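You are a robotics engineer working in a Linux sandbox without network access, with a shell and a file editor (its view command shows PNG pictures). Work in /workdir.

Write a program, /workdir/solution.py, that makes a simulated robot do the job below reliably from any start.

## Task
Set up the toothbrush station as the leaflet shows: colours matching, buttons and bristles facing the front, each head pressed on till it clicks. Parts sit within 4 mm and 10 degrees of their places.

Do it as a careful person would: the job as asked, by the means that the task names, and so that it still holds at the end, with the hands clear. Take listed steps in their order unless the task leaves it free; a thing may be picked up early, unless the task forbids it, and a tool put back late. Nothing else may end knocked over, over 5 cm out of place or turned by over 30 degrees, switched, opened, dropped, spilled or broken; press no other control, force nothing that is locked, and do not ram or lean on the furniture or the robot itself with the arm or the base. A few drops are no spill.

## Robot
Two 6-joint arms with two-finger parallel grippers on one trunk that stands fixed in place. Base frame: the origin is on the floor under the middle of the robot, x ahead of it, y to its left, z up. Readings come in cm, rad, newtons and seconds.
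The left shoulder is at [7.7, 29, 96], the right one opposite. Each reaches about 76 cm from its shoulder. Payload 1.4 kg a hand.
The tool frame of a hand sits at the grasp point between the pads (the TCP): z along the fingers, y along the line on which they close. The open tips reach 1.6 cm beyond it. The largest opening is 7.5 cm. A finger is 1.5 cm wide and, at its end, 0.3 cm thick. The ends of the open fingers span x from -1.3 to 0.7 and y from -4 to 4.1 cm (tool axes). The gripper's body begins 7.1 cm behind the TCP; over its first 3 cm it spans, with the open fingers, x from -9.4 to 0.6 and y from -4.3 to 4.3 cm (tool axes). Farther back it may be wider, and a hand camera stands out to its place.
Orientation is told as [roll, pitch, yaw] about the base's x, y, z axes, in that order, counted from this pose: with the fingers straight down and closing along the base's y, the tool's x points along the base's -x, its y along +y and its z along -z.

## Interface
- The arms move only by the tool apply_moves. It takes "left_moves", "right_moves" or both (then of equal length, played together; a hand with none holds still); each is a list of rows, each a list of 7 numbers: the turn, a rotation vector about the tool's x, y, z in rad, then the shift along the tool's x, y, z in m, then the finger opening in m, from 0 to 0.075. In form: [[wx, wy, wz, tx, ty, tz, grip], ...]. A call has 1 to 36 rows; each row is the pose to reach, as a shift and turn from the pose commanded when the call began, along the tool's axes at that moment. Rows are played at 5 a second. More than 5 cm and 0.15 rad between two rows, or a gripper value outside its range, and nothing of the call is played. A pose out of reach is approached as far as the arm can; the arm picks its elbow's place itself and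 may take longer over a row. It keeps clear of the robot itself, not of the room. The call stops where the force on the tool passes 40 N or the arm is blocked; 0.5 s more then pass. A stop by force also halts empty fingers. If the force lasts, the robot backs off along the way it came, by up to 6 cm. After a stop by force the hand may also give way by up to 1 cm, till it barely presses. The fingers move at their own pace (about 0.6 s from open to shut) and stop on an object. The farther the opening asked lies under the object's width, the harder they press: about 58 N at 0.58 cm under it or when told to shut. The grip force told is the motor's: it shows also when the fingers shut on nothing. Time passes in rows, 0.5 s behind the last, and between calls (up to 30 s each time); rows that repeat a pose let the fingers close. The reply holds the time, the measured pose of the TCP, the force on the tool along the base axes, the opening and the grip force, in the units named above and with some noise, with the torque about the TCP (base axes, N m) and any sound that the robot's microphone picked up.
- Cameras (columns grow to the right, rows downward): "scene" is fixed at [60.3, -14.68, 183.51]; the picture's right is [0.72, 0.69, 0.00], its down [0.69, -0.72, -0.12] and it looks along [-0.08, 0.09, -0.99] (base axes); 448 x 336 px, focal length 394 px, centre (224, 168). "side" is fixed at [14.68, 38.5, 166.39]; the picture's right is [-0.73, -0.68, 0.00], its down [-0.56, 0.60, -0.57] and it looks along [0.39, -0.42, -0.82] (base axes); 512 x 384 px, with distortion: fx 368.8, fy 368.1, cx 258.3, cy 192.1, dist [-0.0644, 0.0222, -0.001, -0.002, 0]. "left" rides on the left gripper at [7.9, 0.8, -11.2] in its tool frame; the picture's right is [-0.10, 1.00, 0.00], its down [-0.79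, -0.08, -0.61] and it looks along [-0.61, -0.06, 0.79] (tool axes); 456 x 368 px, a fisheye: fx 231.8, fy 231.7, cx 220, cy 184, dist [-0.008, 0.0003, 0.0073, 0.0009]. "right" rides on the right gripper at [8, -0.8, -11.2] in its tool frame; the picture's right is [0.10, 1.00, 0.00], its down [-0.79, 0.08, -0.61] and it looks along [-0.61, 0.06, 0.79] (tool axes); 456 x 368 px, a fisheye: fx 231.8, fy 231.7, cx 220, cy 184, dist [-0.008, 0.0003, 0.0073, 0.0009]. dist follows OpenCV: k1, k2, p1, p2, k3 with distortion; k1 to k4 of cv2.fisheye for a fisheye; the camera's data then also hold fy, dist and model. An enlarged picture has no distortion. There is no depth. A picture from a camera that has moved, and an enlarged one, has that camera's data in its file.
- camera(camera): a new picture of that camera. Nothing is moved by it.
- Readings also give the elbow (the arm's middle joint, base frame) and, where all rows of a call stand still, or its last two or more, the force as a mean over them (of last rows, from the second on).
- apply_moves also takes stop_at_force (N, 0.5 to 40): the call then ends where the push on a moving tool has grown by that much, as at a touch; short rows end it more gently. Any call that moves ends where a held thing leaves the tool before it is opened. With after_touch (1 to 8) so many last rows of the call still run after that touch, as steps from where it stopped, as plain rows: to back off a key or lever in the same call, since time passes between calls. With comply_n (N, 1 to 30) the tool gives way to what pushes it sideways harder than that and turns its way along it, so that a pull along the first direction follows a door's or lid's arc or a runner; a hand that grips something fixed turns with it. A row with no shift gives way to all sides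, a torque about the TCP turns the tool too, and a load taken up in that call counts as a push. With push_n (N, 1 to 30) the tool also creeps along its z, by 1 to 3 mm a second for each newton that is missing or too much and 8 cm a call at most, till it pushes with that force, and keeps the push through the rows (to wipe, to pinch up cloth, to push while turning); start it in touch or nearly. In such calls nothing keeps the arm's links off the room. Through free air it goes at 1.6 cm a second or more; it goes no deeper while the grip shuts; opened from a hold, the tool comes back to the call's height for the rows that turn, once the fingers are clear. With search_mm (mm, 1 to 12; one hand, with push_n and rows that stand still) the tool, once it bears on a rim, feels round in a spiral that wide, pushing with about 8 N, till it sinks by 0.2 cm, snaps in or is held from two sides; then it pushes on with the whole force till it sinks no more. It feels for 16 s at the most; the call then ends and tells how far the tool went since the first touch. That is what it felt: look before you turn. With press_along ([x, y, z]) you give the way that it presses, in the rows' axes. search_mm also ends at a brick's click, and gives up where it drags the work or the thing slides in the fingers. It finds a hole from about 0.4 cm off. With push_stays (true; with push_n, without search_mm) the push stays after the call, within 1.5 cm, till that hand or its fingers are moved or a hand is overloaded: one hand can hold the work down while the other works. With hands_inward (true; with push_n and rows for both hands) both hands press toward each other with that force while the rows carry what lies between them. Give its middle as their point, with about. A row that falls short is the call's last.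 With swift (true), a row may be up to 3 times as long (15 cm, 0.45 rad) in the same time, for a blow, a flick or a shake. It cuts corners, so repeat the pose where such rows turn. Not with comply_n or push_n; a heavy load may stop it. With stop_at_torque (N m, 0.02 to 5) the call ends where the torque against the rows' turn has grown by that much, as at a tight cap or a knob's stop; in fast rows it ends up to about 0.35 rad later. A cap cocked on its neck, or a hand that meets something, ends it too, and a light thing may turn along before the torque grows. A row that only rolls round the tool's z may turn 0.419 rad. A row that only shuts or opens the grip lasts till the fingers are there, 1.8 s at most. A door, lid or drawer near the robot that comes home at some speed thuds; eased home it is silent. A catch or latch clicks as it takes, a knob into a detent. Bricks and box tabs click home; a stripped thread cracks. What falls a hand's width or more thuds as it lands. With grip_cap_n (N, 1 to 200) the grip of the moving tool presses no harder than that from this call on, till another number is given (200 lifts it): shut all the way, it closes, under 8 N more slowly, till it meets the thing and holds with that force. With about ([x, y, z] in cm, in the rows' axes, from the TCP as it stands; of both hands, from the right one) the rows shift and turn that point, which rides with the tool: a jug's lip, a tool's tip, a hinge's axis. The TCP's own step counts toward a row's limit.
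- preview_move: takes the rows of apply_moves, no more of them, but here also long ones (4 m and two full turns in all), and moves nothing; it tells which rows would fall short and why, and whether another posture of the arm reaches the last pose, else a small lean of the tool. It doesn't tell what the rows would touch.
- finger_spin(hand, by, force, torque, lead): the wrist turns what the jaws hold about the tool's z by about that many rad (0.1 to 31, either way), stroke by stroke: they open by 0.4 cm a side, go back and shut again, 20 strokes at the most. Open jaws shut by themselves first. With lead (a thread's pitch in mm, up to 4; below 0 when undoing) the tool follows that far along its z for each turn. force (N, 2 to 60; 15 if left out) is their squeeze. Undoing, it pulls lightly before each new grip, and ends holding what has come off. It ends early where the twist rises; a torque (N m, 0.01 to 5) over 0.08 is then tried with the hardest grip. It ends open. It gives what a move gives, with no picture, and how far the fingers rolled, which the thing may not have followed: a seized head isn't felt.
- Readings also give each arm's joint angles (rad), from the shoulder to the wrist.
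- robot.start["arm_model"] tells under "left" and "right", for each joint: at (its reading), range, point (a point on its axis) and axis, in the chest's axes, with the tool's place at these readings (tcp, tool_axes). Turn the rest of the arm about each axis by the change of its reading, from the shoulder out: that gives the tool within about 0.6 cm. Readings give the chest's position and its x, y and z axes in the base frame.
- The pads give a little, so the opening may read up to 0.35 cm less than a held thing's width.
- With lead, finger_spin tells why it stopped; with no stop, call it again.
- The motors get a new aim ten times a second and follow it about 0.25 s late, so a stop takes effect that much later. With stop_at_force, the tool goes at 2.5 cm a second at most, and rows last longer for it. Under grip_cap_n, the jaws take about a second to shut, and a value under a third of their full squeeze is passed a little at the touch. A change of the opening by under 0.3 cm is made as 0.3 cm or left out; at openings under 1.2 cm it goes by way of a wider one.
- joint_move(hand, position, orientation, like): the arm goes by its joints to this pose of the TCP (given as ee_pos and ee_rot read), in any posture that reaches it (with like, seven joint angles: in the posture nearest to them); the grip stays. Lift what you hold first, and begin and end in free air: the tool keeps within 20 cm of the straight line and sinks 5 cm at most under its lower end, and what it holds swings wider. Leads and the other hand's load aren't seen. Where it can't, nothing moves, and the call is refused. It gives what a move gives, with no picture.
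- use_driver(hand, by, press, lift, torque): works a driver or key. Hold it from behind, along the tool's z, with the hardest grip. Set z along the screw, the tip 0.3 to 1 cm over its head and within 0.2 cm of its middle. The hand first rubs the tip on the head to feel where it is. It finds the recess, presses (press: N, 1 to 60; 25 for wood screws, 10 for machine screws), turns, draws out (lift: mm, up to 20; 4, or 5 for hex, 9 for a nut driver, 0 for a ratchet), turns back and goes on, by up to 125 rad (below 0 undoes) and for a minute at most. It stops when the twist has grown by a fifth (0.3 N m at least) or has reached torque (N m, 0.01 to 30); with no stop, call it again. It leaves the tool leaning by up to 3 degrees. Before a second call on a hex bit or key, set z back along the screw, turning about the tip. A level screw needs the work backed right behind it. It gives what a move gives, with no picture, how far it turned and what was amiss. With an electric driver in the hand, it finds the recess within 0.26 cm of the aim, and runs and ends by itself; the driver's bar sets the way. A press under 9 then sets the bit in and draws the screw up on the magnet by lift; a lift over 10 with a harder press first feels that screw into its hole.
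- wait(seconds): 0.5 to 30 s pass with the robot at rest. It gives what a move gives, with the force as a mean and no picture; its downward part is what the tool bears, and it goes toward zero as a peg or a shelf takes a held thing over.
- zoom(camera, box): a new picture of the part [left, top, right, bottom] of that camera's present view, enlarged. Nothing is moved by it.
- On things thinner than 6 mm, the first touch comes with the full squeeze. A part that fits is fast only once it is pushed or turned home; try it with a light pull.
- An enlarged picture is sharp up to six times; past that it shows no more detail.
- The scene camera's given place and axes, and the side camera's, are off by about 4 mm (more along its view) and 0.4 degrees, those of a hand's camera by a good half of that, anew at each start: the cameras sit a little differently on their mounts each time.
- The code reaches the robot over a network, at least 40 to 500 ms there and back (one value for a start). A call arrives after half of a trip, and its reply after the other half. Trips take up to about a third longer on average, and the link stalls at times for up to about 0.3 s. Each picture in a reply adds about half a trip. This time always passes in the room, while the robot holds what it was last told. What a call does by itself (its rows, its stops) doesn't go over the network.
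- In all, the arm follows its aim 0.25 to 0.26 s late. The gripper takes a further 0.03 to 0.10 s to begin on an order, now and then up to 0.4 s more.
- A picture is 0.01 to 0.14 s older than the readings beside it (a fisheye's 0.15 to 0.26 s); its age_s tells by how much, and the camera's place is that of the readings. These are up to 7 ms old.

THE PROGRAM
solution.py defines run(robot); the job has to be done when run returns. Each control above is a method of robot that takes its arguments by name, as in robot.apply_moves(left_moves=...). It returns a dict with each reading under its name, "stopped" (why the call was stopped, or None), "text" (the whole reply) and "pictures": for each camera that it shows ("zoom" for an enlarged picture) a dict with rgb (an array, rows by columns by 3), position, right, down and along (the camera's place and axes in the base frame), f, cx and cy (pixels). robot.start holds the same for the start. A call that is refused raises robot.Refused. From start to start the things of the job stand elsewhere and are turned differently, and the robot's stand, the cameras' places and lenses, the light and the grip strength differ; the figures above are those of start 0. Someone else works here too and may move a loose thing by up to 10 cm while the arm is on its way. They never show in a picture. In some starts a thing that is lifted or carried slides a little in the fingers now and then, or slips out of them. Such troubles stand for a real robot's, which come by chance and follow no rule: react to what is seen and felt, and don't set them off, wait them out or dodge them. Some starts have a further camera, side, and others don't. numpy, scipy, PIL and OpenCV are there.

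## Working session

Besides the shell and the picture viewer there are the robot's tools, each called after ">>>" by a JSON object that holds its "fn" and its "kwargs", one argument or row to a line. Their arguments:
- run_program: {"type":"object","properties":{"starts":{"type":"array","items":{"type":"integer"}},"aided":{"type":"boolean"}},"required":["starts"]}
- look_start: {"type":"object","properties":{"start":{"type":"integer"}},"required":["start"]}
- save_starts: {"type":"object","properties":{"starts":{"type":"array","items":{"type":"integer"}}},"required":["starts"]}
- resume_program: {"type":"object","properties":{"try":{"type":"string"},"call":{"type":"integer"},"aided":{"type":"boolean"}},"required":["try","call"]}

Start 0 reads:
t: 0.0
left_ee_pos: [31.12, 12.14, 97.92]
left_ee_rot: [-0.011, -0.003, -0.009]
left_force: [0.3, -0.4, 0.1]
left_torque: [0.04, -0.02, -0.01]
left_opening: 7.49
left_grasp_force: 0.0
left_joint angles: [0.541, 0.272, 0.0, 1.518, 1.344, 1.564, 0.534]
left_elbow: [13.81, 25.3, 121.4]
right_ee_pos: [25.69, -46.55, 101.91]
right_ee_rot: [-0.005, 0.009, -0.011]
right_force: [0.0, 0.3, 0.6]
right_torque: [0.02, -0.03, -0.01]
right_opening: 7.49
right_grasp_force: 0.0
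right_joint angles: [-0.599, 0.091, 0.0, 1.578, 1.478, 1.581, -0.586]
right_elbow: [9.6, -32.49, 122.31]
chest position: [-0.0, -0.0, 95.99]
chest axes: [[1.0, 0.0, 0.0], [0.0, 1.0, 0.0], [0.0, 0.0, 1.0]]
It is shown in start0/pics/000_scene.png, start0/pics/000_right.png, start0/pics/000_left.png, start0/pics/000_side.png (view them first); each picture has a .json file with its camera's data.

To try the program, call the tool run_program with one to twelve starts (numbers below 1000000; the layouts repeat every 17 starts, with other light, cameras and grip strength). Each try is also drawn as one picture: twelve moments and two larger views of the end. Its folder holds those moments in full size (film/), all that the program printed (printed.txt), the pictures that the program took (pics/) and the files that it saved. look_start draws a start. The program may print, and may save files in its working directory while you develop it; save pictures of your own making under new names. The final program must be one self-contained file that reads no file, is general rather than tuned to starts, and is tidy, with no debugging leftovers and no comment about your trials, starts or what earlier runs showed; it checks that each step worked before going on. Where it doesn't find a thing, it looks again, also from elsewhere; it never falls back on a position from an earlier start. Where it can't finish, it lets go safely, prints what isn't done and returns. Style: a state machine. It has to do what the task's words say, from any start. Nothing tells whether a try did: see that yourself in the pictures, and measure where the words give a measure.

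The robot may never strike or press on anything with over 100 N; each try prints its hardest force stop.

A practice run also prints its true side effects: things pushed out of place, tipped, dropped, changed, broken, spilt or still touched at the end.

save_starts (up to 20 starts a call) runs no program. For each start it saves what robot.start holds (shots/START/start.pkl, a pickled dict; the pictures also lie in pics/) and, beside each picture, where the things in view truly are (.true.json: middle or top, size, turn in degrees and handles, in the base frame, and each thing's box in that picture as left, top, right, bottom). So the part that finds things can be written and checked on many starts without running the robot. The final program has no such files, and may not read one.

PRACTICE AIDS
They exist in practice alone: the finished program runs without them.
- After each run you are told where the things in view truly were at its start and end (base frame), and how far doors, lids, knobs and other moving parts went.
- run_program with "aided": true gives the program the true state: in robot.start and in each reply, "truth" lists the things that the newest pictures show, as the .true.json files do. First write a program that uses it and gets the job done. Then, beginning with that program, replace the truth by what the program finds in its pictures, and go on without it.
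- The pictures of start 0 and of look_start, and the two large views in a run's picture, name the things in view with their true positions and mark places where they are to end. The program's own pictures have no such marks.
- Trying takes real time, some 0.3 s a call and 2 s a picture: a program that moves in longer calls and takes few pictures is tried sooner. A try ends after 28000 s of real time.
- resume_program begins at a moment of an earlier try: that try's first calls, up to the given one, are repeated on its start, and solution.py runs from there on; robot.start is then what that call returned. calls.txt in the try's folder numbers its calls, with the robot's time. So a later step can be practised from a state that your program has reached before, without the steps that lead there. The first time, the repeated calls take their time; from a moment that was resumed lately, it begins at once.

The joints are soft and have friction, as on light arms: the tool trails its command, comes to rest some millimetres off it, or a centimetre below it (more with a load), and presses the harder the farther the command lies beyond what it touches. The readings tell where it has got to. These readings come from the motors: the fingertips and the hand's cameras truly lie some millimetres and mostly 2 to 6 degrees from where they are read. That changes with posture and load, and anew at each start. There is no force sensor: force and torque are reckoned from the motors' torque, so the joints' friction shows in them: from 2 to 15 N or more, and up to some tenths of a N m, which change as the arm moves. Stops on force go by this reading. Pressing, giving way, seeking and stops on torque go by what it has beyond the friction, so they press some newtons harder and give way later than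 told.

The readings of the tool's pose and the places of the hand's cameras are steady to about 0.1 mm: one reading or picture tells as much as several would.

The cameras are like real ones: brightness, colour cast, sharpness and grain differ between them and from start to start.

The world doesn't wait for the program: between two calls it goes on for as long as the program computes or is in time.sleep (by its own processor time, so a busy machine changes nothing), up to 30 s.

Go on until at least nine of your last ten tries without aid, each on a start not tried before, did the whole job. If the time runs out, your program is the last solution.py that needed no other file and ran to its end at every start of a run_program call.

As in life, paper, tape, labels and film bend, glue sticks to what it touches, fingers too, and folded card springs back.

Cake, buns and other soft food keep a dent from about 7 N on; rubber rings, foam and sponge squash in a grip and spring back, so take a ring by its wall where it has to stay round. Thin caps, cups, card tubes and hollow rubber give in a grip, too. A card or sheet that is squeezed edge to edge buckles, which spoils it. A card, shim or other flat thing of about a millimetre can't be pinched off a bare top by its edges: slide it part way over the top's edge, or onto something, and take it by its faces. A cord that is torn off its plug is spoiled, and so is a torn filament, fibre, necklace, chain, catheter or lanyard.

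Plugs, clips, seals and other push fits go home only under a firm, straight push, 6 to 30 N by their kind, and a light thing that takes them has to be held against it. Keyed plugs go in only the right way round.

```bash
cd /workdir; ls -laR . | head -50; nproc; free -g; python3 -c "import cv2, scipy, numpy; print(cv2.__version__, scipy.__version__, numpy.__version__)"; pip list 2>/dev/null
```

```text
.:
total 16
drwxr-xr-x  4 agent agent 4096 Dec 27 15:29 .
drwxr-xr-x 22 root  root  4096 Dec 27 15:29 ..
drwxr-xr-x  2 agent agent 4096 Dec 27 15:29 pics
drwxr-xr-x  3 agent agent 4096 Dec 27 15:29 start0

./pics:
total 8
drwxr-xr-x 2 agent agent 4096 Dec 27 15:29 .
drwxr-xr-x 4 agent agent 4096 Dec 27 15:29 ..

./start0:
total 12
drwxr-xr-x 3 agent agent 4096 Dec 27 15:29 .
drwxr-xr-x 4 agent agent 4096 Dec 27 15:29 ..
drwxr-xr-x 2 agent agent 4096 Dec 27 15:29 pics

./start0/pics:
total 980
drwxr-xr-x 2 agent agent   4096 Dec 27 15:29 .
drwxr-xr-x 3 agent agent   4096 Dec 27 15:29 ..
-rw-r--r-- 1 agent agent    271 Jan  1  1970 000_left.json
-rw-r--r-- 1 agent agent 220979 Jan  1  1970 000_left.png
-rw-r--r-- 1 agent agent    272 Jan  1  1970 000_right.json
-rw-r--r-- 1 agent agent 223309 Jan  1  1970 000_right.png
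-rw-r--r-- 1 agent agent    191 Jan  1  1970 000_scene.json
-rw-r--r-- 1 agent agent 249455 Jan  1  1970 000_scene.png
-rw-r--r-- 1 agent agent    271 Jan  1  1970 000_side.json
-rw-r--r-- 1 agent agent 278836 Jan  1  1970 000_side.png
2
               total        used        free      shared  buff/cache   available
Mem:               3           0           3           0           0           3
Swap:              0           0           0
4.12.0 1.16.1 2.3.5
```

View /workdir/start0/pics/000_scene.png

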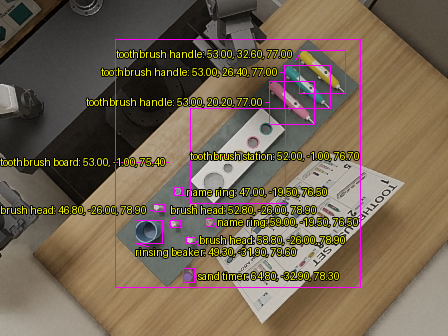

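View /workdir/start0/pics/000_side.png

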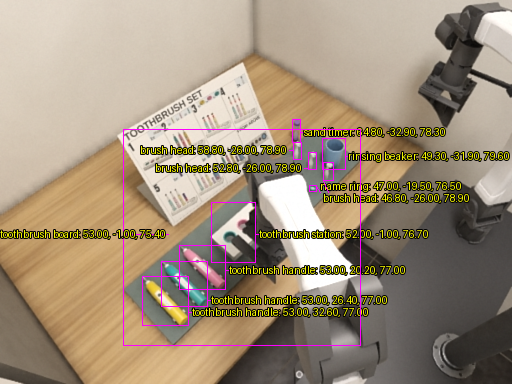

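View /workdir/start0/pics/000_left.png

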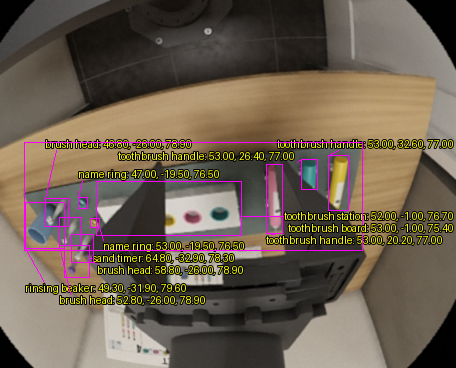

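View /workdir/start0/pics/000_right.png

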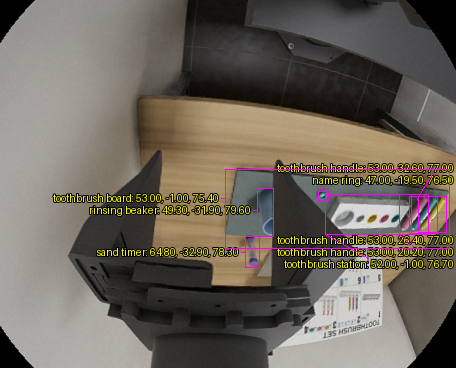

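>>> {"fn": "save_starts", "kwargs": {
  "starts": [0,1,2,3,4,5,6,7,8,9,10,11,12,13,14,15,16]
}}

```text
shots/0: start.pkl, pics/000_scene.true.json, pics/000_right.true.json, pics/000_left.true.json, pics/000_side.true.json
shots/1: start.pkl, pics/000_scene.true.json, pics/000_right.true.json, pics/000_left.true.json, pics/000_side.true.json
shots/2: start.pkl, pics/000_scene.true.json, pics/000_right.true.json, pics/000_left.true.json, pics/000_side.true.json
shots/3: start.pkl, pics/000_scene.true.json, pics/000_right.true.json, pics/000_left.true.json, pics/000_side.true.json
shots/4: start.pkl, pics/000_scene.true.json, pics/000_right.true.json, pics/000_left.true.json, pics/000_side.true.json
shots/5: start.pkl, pics/000_scene.true.json, pics/000_right.true.json, pics/000_left.true.json, pics/000_side.true.json
shots/6: start.pkl, pics/000_scene.true.json, pics/000_right.true.json, pics/000_left.true.json, pics/000_side.true.json
shots/7: start.pkl, pics/000_scene.true.json, pics/000_right.true.json, pics/000_left.true.json, pics/000_side.true.json
shots/8: start.pkl, pics/000_scene.true.json, pics/000_right.true.json, pics/000_left.true.json, pics/000_side.true.json
shots/9: start.pkl, pics/000_scene.true.json, pics/000_right.true.json, pics/000_left.true.json, pics/000_side.true.json
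shots/10: start.pkl, pics/000_scene.true.json, pics/000_right.true.json, pics/000_left.true.json, pics/000_side.true.json
shots/11: start.pkl, pics/000_scene.true.json, pics/000_right.true.json, pics/000_left.true.json, pics/000_side.true.json
shots/12: start.pkl, pics/000_scene.true.json, pics/000_right.true.json, pics/000_left.true.json, pics/000_side.true.json
shots/13: start.pkl, pics/000_scene.true.json, pics/000_right.true.json, pics/000_left.true.json, pics/000_side.true.json
shots/14: start.pkl, pics/000_scene.true.json, pics/000_right.true.json, pics/000_left.true.json, pics/000_side.true.json
shots/15: start.pkl, pics/000_scene.true.json, pics/000_right.true.json, pics/000_left.true.json, pics/000_side.true.json
shots/16: start.pkl, pics/000_scene.true.json, pics/000_right.true.json, pics/000_left.true.json, pics/000_side.true.json
```

```bash
cd /workdir; cat start0/pics/*.json; ls -R shots | head -40
```

```text
{"position": [23.06, 13.12, 109.13], "right": [0.1055, 0.9944, -0.0119], "down": [0.7844, -0.0759, 0.6157], "along": [0.6113, -0.0743, -0.788], "f": 231.8, "cx": 220.0, "cy": 184.0, "fy": 231.7, "dist": [-0.008, 0.0003, 0.0073, 0.0009], "model": "fisheye", "age_s": 0.22}{"position": [17.9, -47.19, 113.17], "right": [-0.0862, 0.9962, -0.0065], "down": [0.7934, 0.0726, 0.6044], "along": [0.6026, 0.0469, -0.7966], "f": 231.8, "cx": 220.0, "cy": 184.0, "fy": 231.7, "dist": [-0.008, 0.0003, 0.0073, 0.0009], "model": "fisheye", "age_s": 0.192}{"position": [60.3, -14.68, 183.51], "right": [0.721, 0.693, 0.0], "down": [0.6881, -0.7159, -0.118], "along": [-0.0818, 0.0851, -0.993], "f": 393.8, "cx": 224.0, "cy": 168.0, "age_s": 0.098}{"position": [14.68, 38.5, 166.39], "right": [-0.7309, -0.6824, 0.0], "down": [-0.5608, 0.6006, -0.57], "along": [0.389, -0.4166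, -0.8217], "f": 368.8, "cx": 258.3, "cy": 192.1, "fy": 368.1, "dist": [-0.0644, 0.0222, -0.001, -0.002, 0], "model": "radial", "age_s": 0.087}shots:
0
1
10
11
12
13
14
15
16
2
3
4
5
6
7
8
9

shots/0:
pics
start.pkl

shots/0/pics:
000_left.json
000_left.png
000_left.true.json
000_right.json
000_right.png
000_right.true.json
000_scene.json
000_scene.png
000_scene.true.json
000_side.json
000_side.png
000_side.true.json

shots/1:
pics
start.pkl
```

```bash
cd /workdir; cat shots/0/pics/000_scene.true.json; echo; python3 -c "
import pickle
s=pickle.load(open('shots/0/start.pkl','rb'))
for k,v in s.items():
    if k=='pictures':
        for c,p in v.items(): print(c,{a:(b if a!='rgb' else b.shape) for a,b in p.items()})
    else: print(k,repr(v))
"
```

```text
{"time_s": 0.0, "things": [{"name": "toothbrush handle", "centre": [53.0, 26.4, 77.0], "size": [2.6, 2.6, 16.3], "yaw": -90.0, "tilt": 90, "foot_top_z": [75.6, 78.4], "box": [284, 65, 330, 108]}, {"name": "name ring", "centre": [47.0, -19.5, 76.5], "size": [2.1, 2.1, 0.8], "yaw": -90.0, "tilt": 0, "foot_top_z": [76.1, 76.9], "box": [174, 187, 182, 195]}, {"name": "toothbrush handle", "centre": [53.0, 20.2, 77.0], "size": [2.6, 2.6, 16.3], "yaw": -90.0, "tilt": 90, "foot_top_z": [75.6, 78.4], "box": [269, 81, 314, 124]}, {"name": "name ring", "centre": [59.0, -19.5, 76.5], "size": [2.1, 2.1, 0.8], "yaw": -90.0, "tilt": 0, "foot_top_z": [76.1, 76.9], "box": [205, 218, 213, 226]}, {"name": "toothbrush handle", "centre": [53.0, 32.6, 77.0], "size": [2.6, 2.6, 16.3], "yaw": -90.0, "tilt": 90, "foot_top_z": [75.6, 78.4], "box": [299, 50, 345, 93]}, {"name": "name ring", "centre": [53.0, -19.5, 76.5], "size": [2.1, 2.1, 0.8], "yaw": -90.0, "tilt": 0, "foot_top_z": [76.1, 76.9]}, {"name": "sand timer", "centre": [64.8, -32.9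, 78.3], "size": [2.2, 2.2, 8.6], "yaw": -176.0, "tilt": 0, "foot_top_z": [74.0, 82.6], "box": [183, 268, 194, 282]}, {"name": "rinsing beaker", "centre": [49.3, -31.9, 79.6], "size": [5.6, 5.6, 8.8], "yaw": -19.0, "tilt": 0, "foot_top_z": [75.2, 84.0], "box": [135, 220, 162, 243]}, {"name": "brush head", "centre": [58.8, -26.0, 78.9], "size": [1.4, 1.8, 7.3], "yaw": -80.0, "tilt": 0, "foot_top_z": [75.2, 82.5], "box": [186, 237, 195, 243]}, {"name": "brush head", "centre": [52.8, -26.0, 78.9], "size": [1.4, 1.8, 7.3], "yaw": -98.0, "tilt": 0, "foot_top_z": [75.2, 82.5], "box": [170, 220, 180, 227]}, {"name": "brush head", "centre": [46.8, -26.0, 78.9], "size": [1.4, 1.8, 7.3], "yaw": -86.0, "tilt": 0, "foot_top_z": [75.2, 82.5], "box": [153, 204, 164, 211]}, {"name": "toothbrush station", "centre": [52.0, -1.0, 76.7], "size": [28.0, 8.8, 3.1], "yaw": -90.0, "tilt": 0, "foot_top_z": [75.2, 78.3], "box": [190, 108, 285, 203]}, {"name": "toothbrush board", "centre": [53.0, -1.0, 75.4], "size": [78.0, 20.0, 2.8], "yaw": -90.0, "tilt": 0, "foot_top_z": [74.0, 76.8], "box": [115, 39, 360, 287]}]}
stopped None
text 't: 0.0\nleft_ee_pos: [31.12, 12.14, 97.92]\nleft_ee_rot: [-0.011, -0.003, -0.009]\nleft_force: [0.3, -0.4, 0.1]\nleft_torque: [0.04, -0.02, -0.01]\nleft_opening: 7.49\nleft_grasp_force: 0.0\nleft_joint angles: [0.541, 0.272, 0.0, 1.518, 1.344, 1.564, 0.534]\nleft_elbow: [13.81, 25.3, 121.4]\nright_ee_pos: [25.69, -46.55, 101.91]\nright_ee_rot: [-0.005, 0.009, -0.011]\nright_force: [0.0, 0.3, 0.6]\nright_torque: [0.02, -0.03, -0.01]\nright_opening: 7.49\nright_grasp_force: 0.0\nright_joint angles: [-0.599, 0.091, 0.0, 1.578, 1.478, 1.581, -0.586]\nright_elbow: [9.6, -32.49, 122.31]\nchest position: [-0.0, -0.0, 95.99]\nchest axes: [[1.0, 0.0, 0.0], [0.0, 1.0, 0.0],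 [0.0, 0.0, 1.0]]'
t 0.0
left_ee_pos [31.12, 12.14, 97.92]
left_ee_rot [-0.011, -0.003, -0.009]
left_force [0.3, -0.4, 0.1]
left_torque [0.04, -0.02, -0.01]
left_opening 7.49
left_grasp_force 0.0
left_joint angles [0.541, 0.272, 0.0, 1.518, 1.344, 1.564, 0.534]
left_elbow [13.81, 25.3, 121.4]
right_ee_pos [25.69, -46.55, 101.91]
right_ee_rot [-0.005, 0.009, -0.011]
right_force [0.0, 0.3, 0.6]
right_torque [0.02, -0.03, -0.01]
right_opening 7.49
right_grasp_force 0.0
right_joint angles [-0.599, 0.091, 0.0, 1.578, 1.478, 1.581, -0.586]
right_elbow [9.6, -32.49, 122.31]
chest position [-0.0, -0.0, 95.99]
chest axes [[1.0, 0.0, 0.0], [0.0, 1.0, 0.0], [0.0, 0.0, 1.0]]
scene {'position': array([ 60.3 , -14.68, 183.51]), 'right': array([0.721, 0.693, 0.   ]), 'down': array([ 0.6881, -0.7159, -0.118 ]), 'along': array([-0.0818,  0.0851, -0.993 ]), 'f': 393.8, 'cx': 224.0, 'cy': 168.0, 'age_s': 0.098, 'rgb': (336, 448, 3)}
right {'position': array([ 17.9 , -47.19, 113.17]), 'right': array([-0.0862,  0.9962, -0.0065]), 'down': array([0.7934, 0.0726, 0.6044]), 'along': array([ 0.6026,  0.0469, -0.7966]), 'f': 231.8, 'cx': 220.0, 'cy': 184.0, 'fy': 231.7, 'dist': array([-0.008 ,  0.0003,  0.0073,  0.0009]), 'model': 'fisheye', 'age_s': 0.192, 'rgb': (368, 456, 3)}
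left {'position': array([ 23.06,  13.12, 109.13]), 'right': array([ 0.1055,  0.9944, -0.0119]), 'down': array([ 0.7844, -0.0759,  0.6157]), 'along': array([ 0.6113, -0.0743, -0.788 ]), 'f': 231.8, 'cx': 220.0, 'cy': 184.0, 'fy': 231.7, 'dist': array([-0.008 ,  0.0003,  0.0073,  0.0009]), 'model': 'fisheye', 'age_s': 0.22, 'rgb': (368, 456, 3)}
side {'position': array([ 14.68,  38.5 , 166.39]), 'right': array([-0.7309, -0.6824,  0.    ]), 'down': array([-0.5608,  0.6006, -0.57  ]), 'along': array([ 0.389 , -0.4166, -0.8217]), 'f': 368.8, 'cx': 258.3, 'cy': 192.1, 'fy': 368.1, 'dist': array([-0.0644,  0.0222, -0.001 , -0.002 ,  0.    ]), 'model': 'radial', 'age_s': 0.087, 'rgb': (384, 512, 3)}
arm_model {'left': {'at': [0.54123, 0.2721, 0.0, 1.51791, 1.34338, 1.56347, 0.53337], 'range': [[-2.58309, 3.01942], [-1.53589, 2.05949], [0.0, 0.0], [0.03491, 3.05433], [-1.53589, 1.53589], [0.03491, 3.10669], [-2.05949, 2.05949]], 'point': [[6.0, 30.0, -4.09], [7.71, 28.97, 0.0], [7.71, 28.97, 0.0], [13.79, 25.31, 25.43], [35.41, 12.32, 25.96], [38.85, 10.26, 18.59], [35.48, 12.26, 15.03]], 'axis': [[0.0, 0.0, -1.0], [0.5151, 0.8571, 0.0], [0.0, 0.0, 0.0], [0.5151, 0.8571, 0.0], [0.5151, 0.8571, 0.0], [0.8571, -0.5151, 0.0083], [-0.0033, 0.0106, 0.9999]], 'slides': [False, False, False, False, False, False, False], 'tcp': [31.12, 12.15, 1.91], 'tool_axes': [[-1.0, 0.0079, -0.0034], [0.0079, 0.9999, -0.0106], [0.0033, -0.0106, -0.9999]]}, 'right': {'at': [-0.59778, 0.09041, 0.0, 1.5776, 1.4776, 1.58074, -0.58678], 'range': [[-2.58309, 3.01942], [-1.53589, 2.05949], [0.0, 0.0], [0.03491, 3.05433], [-1.53589, 1.53589], [0.03491, 3.10669], [-2.05949, 2.05949]], 'point': [[6.0, -30.0, -4.09], [7.65, -31.12, 0.0], [7.65, -31.12, 0.0], [9.62, -32.46, 26.29], [30.26, -46.52, 29.89], [33.5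, -48.72, 22.47], [30.2, -46.52, 18.96]], 'axis': [[0.0, 0.0, 1.0], [0.5628, 0.8266, 0.0], [0.0, 0.0, 0.0], [0.5628, 0.8266, 0.0], [0.5628, 0.8266, 0.0], [-0.8266, 0.5628, 0.0041], [-0.009, -0.0059, -0.9999]], 'slides': [False, False, False, False, False, False, False], 'tcp': [25.69, -46.55, 5.9], 'tool_axes': [[-0.9999, 0.0111, 0.0089], [0.011, 0.9999, -0.006], [-0.009, -0.0059, -0.9999]]}}
```

```bash
cd /workdir; mkdir -p tmp; python3 -c "
import cv2, numpy as np
for c in ['scene','side']:
    im=cv2.imread(f'shots/0/pics/000_{c}.png'); cv2.imwrite(f'tmp/{c}.png',cv2.resize(im,None,fx=3,fy=3,interpolation=cv2.INTER_CUBIC))
"
```

```text
(no output)
```

View /workdir/tmp/side.png

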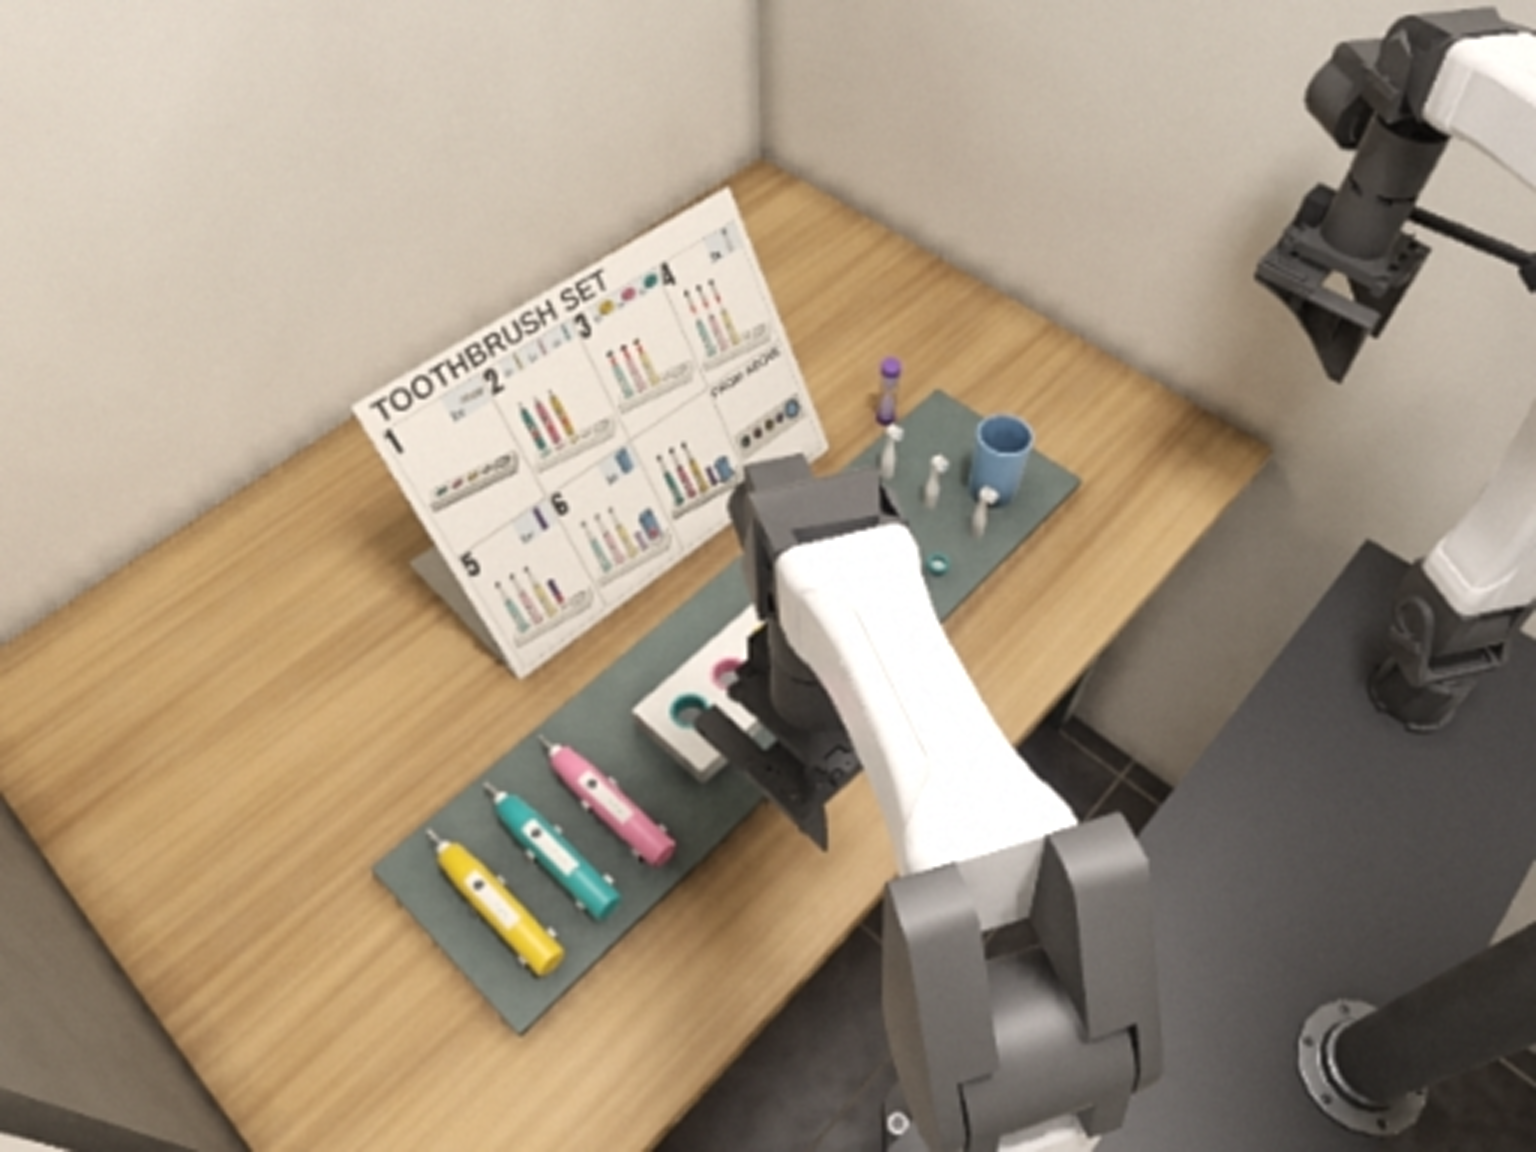

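View /workdir/tmp/scene.png

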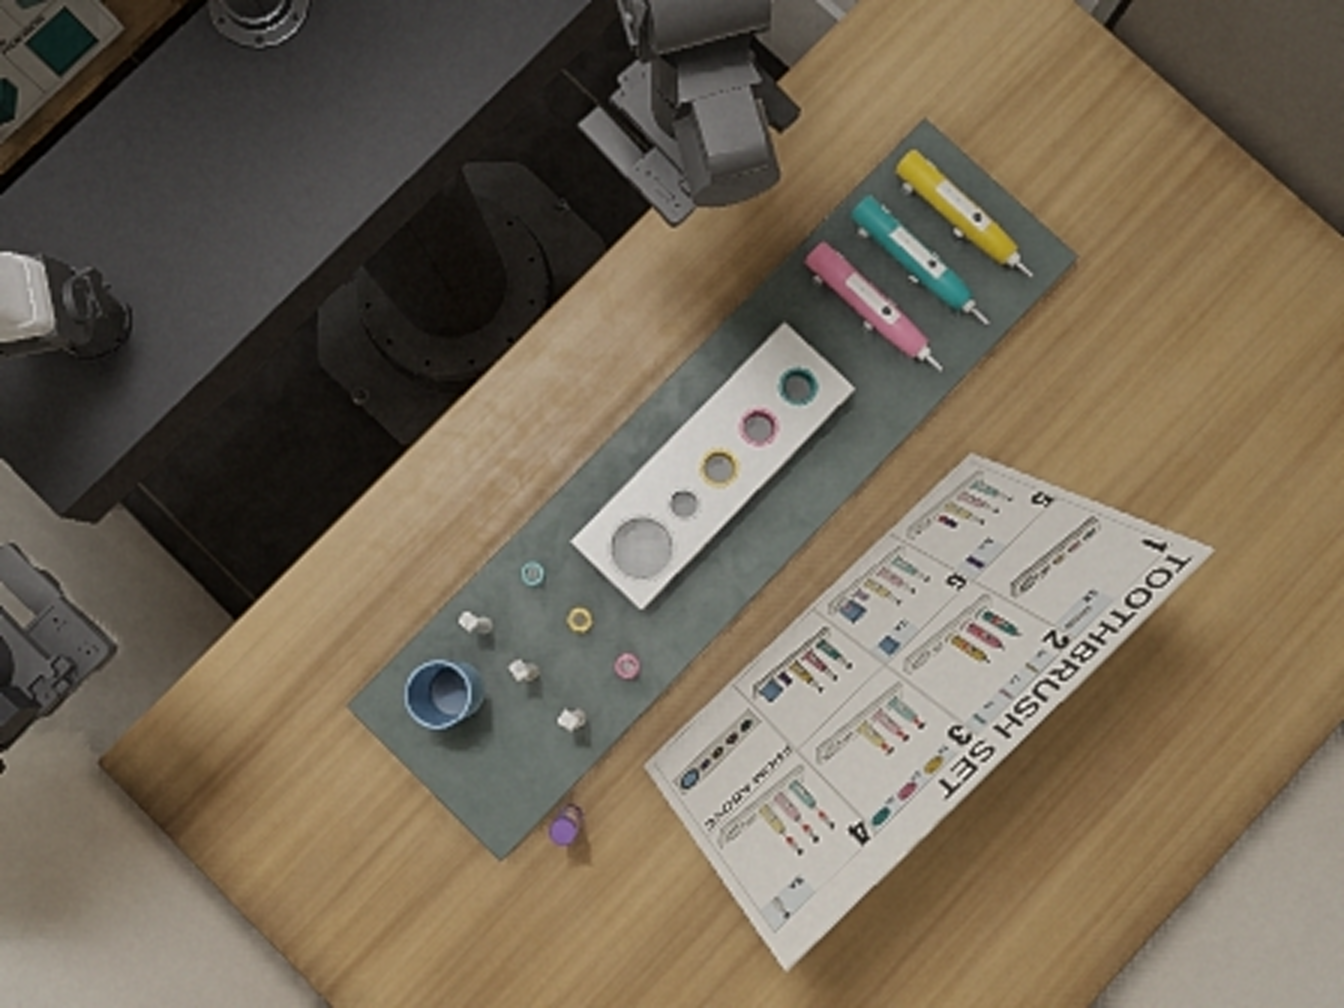

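```bash
cd /workdir; python3 -c "
import cv2, numpy as np, json, pickle
ims=[cv2.imread(f'shots/{i}/pics/000_scene.png') for i in range(17)]
print([im.shape for im in ims])
ims=[cv2.resize(i,(448,336)) for i in ims]
for k,im in enumerate(ims): cv2.putText(im,str(k),(5,25),0,0.9,(0,0,255),2)
ims.append(ims[0]*0)
cv2.imwrite('tmp/a.png',np.vstack([np.hstack(ims[r*3:r*3+3]) for r in range(3)]))
cv2.imwrite('tmp/b.png',np.vstack([np.hstack(ims[r*3:r*3+3]) for r in range(3,6)]))
for i in range(17):
    s=pickle.load(open(f'shots/{i}/start.pkl','rb'))
    print('==',i,list(s['pictures']), s['left_ee_pos'],s['right_ee_pos'],s['chest position'], s['pictures']['scene']['position'], s['pictures']['scene']['f'])
    for t in json.load(open(f'shots/{i}/pics/000_scene.true.json'))['things']:
        print('   ',t['name'],t['centre'],t['size'],t['yaw'],t['tilt'],t['foot_top_z'])
"
```

```text
[(336, 448, 3), (336, 448, 3), (336, 448, 3), (336, 448, 3), (336, 448, 3), (336, 448, 3), (336, 448, 3), (336, 448, 3), (336, 448, 3), (336, 448, 3), (336, 448, 3), (336, 448, 3), (336, 448, 3), (336, 448, 3), (336, 448, 3), (336, 448, 3), (336, 448, 3)]
== 0 ['scene', 'right', 'left', 'side'] [31.12, 12.14, 97.92] [25.69, -46.55, 101.91] [-0.0, -0.0, 95.99] [ 60.3  -14.68 183.51] 393.8
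    toothbrush handle [53.0, 26.4, 77.0] [2.6, 2.6, 16.3] -90.0 90 [75.6, 78.4]
    name ring [47.0, -19.5, 76.5] [2.1, 2.1, 0.8] -90.0 0 [76.1, 76.9]
    toothbrush handle [53.0, 20.2, 77.0] [2.6, 2.6, 16.3] -90.0 90 [75.6, 78.4]
    name ring [59.0, -19.5, 76.5] [2.1, 2.1, 0.8] -90.0 0 [76.1, 76.9]
    toothbrush handle [53.0, 32.6, 77.0] [2.6, 2.6, 16.3] -90.0 90 [75.6, 78.4]
    name ring [53.0, -19.5, 76.5] [2.1, 2.1, 0.8] -90.0 0 [76.1, 76.9]
    sand timer [64.8, -32.9, 78.3] [2.2, 2.2, 8.6] -176.0 0 [74.0, 82.6]
    rinsing beaker [49.3, -31.9, 79.6] [5.6, 5.6, 8.8] -19.0 0 [75.2, 84.0]
    brush head [58.8, -26.0, 78.9] [1.4, 1.8, 7.3] -80.0 0 [75.2, 82.5]
    brush head [52.8, -26.0, 78.9] [1.4, 1.8, 7.3] -98.0 0 [75.2, 82.5]
    brush head [46.8, -26.0, 78.9] [1.4, 1.8, 7.3] -86.0 0 [75.2, 82.5]
    toothbrush station [52.0, -1.0, 76.7] [28.0, 8.8, 3.1] -90.0 0 [75.2, 78.3]
    toothbrush board [53.0, -1.0, 75.4] [78.0, 20.0, 2.8] -90.0 0 [74.0, 76.8]
== 1 ['scene', 'right', 'left', 'side'] [35.63, 26.18, 97.84] [28.41, -42.0, 97.73] [0.01, -0.0, 96.0] [ 12.16  34.55 214.58] 461.6
    toothbrush handle [48.0, 36.4, 77.0] [2.6, 2.6, 16.3] -90.0 90 [75.6, 78.4]
    name ring [42.0, -9.5, 76.5] [2.1, 2.1, 0.8] -90.0 0 [76.1, 76.9]
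    toothbrush handle [48.0, 30.2, 77.0] [2.6, 2.6, 16.3] -90.0 90 [75.6, 78.4]
    name ring [54.0, -9.5, 76.5] [2.1, 2.1, 0.8] -90.0 0 [76.1, 76.9]
    toothbrush handle [48.0, 42.6, 77.0] [2.6, 2.6, 16.3] -90.0 90 [75.6, 78.4]
    name ring [48.0, -9.5, 76.5] [2.1, 2.1, 0.8] -90.0 0 [76.1, 76.9]
    sand timer [35.4, -26.5, 78.3] [2.2, 2.2, 8.6] 125.0 0 [74.0, 82.6]
    rinsing beaker [65.9, -30.4, 76.7] [5.6, 5.6, 8.8] 87.0 89 [73.5, 79.9]
    brush head [53.8, -16.0, 78.9] [1.4, 1.8, 7.3] -80.0 0 [75.2, 82.5]
    brush head [47.8, -16.0, 78.9] [1.4, 1.8, 7.3] -98.0 0 [75.2, 82.5]
    brush head [41.8, -16.0, 78.9] [1.4, 1.8, 7.3] -86.0 0 [75.2, 82.5]
    toothbrush station [47.0, 9.0, 76.7] [28.0, 8.8, 3.1] -90.0 0 [75.2, 78.3]
    toothbrush board [48.0, 9.0, 75.4] [78.0, 20.0, 2.8] -90.0 0 [74.0, 76.8]
== 2 ['scene', 'right', 'left', 'side'] [22.28, 50.37, 97.8] [28.9, -41.5, 97.63] [-0.0, 0.0, 95.99] [ 53.3    1.36 190.95] 449.7
    toothbrush handle [48.0, 36.4, 77.0] [2.6, 2.6, 16.3] -90.0 90 [75.6, 78.4]
    name ring [42.0, -9.5, 76.5] [2.1, 2.1, 0.8] -90.0 0 [76.1, 76.9]
    toothbrush handle [48.0, 30.2, 77.0] [2.6, 2.6, 16.3] -90.0 90 [75.6, 78.4]
    name ring [54.0, -9.5, 76.5] [2.1, 2.1, 0.8] -90.0 0 [76.1, 76.9]
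    toothbrush handle [48.0, 42.6, 77.0] [2.6, 2.6, 16.3] -90.0 90 [75.6, 78.4]
    name ring [48.0, -9.5, 76.5] [2.1, 2.1, 0.8] -90.0 0 [76.1, 76.9]
    sand timer [62.6, -9.9, 75.1] [2.2, 2.2, 8.6] 91.0 90 [73.8, 76.4]
    rinsing beaker [46.9, -24.1, 79.6] [5.6, 5.6, 8.8] 69.0 0 [75.2, 84.0]
    brush head [53.8, -16.0, 78.9] [1.4, 1.8, 7.3] -80.0 0 [75.2, 82.5]
    brush head [47.8, -16.0, 78.9] [1.4, 1.8, 7.3] -98.0 0 [75.2, 82.5]
    brush head [41.8, -16.0, 78.9] [1.4, 1.8, 7.3] -86.0 0 [75.2, 82.5]Traceback (most recent call last):
  File "<string>", line 14, in <module>
    print('   ',t['name'],t['centre'],t['size'],t['yaw'],t['tilt'],t['foot_top_z'])
                                      ~^^^^^^^^
KeyError: 'size'
```

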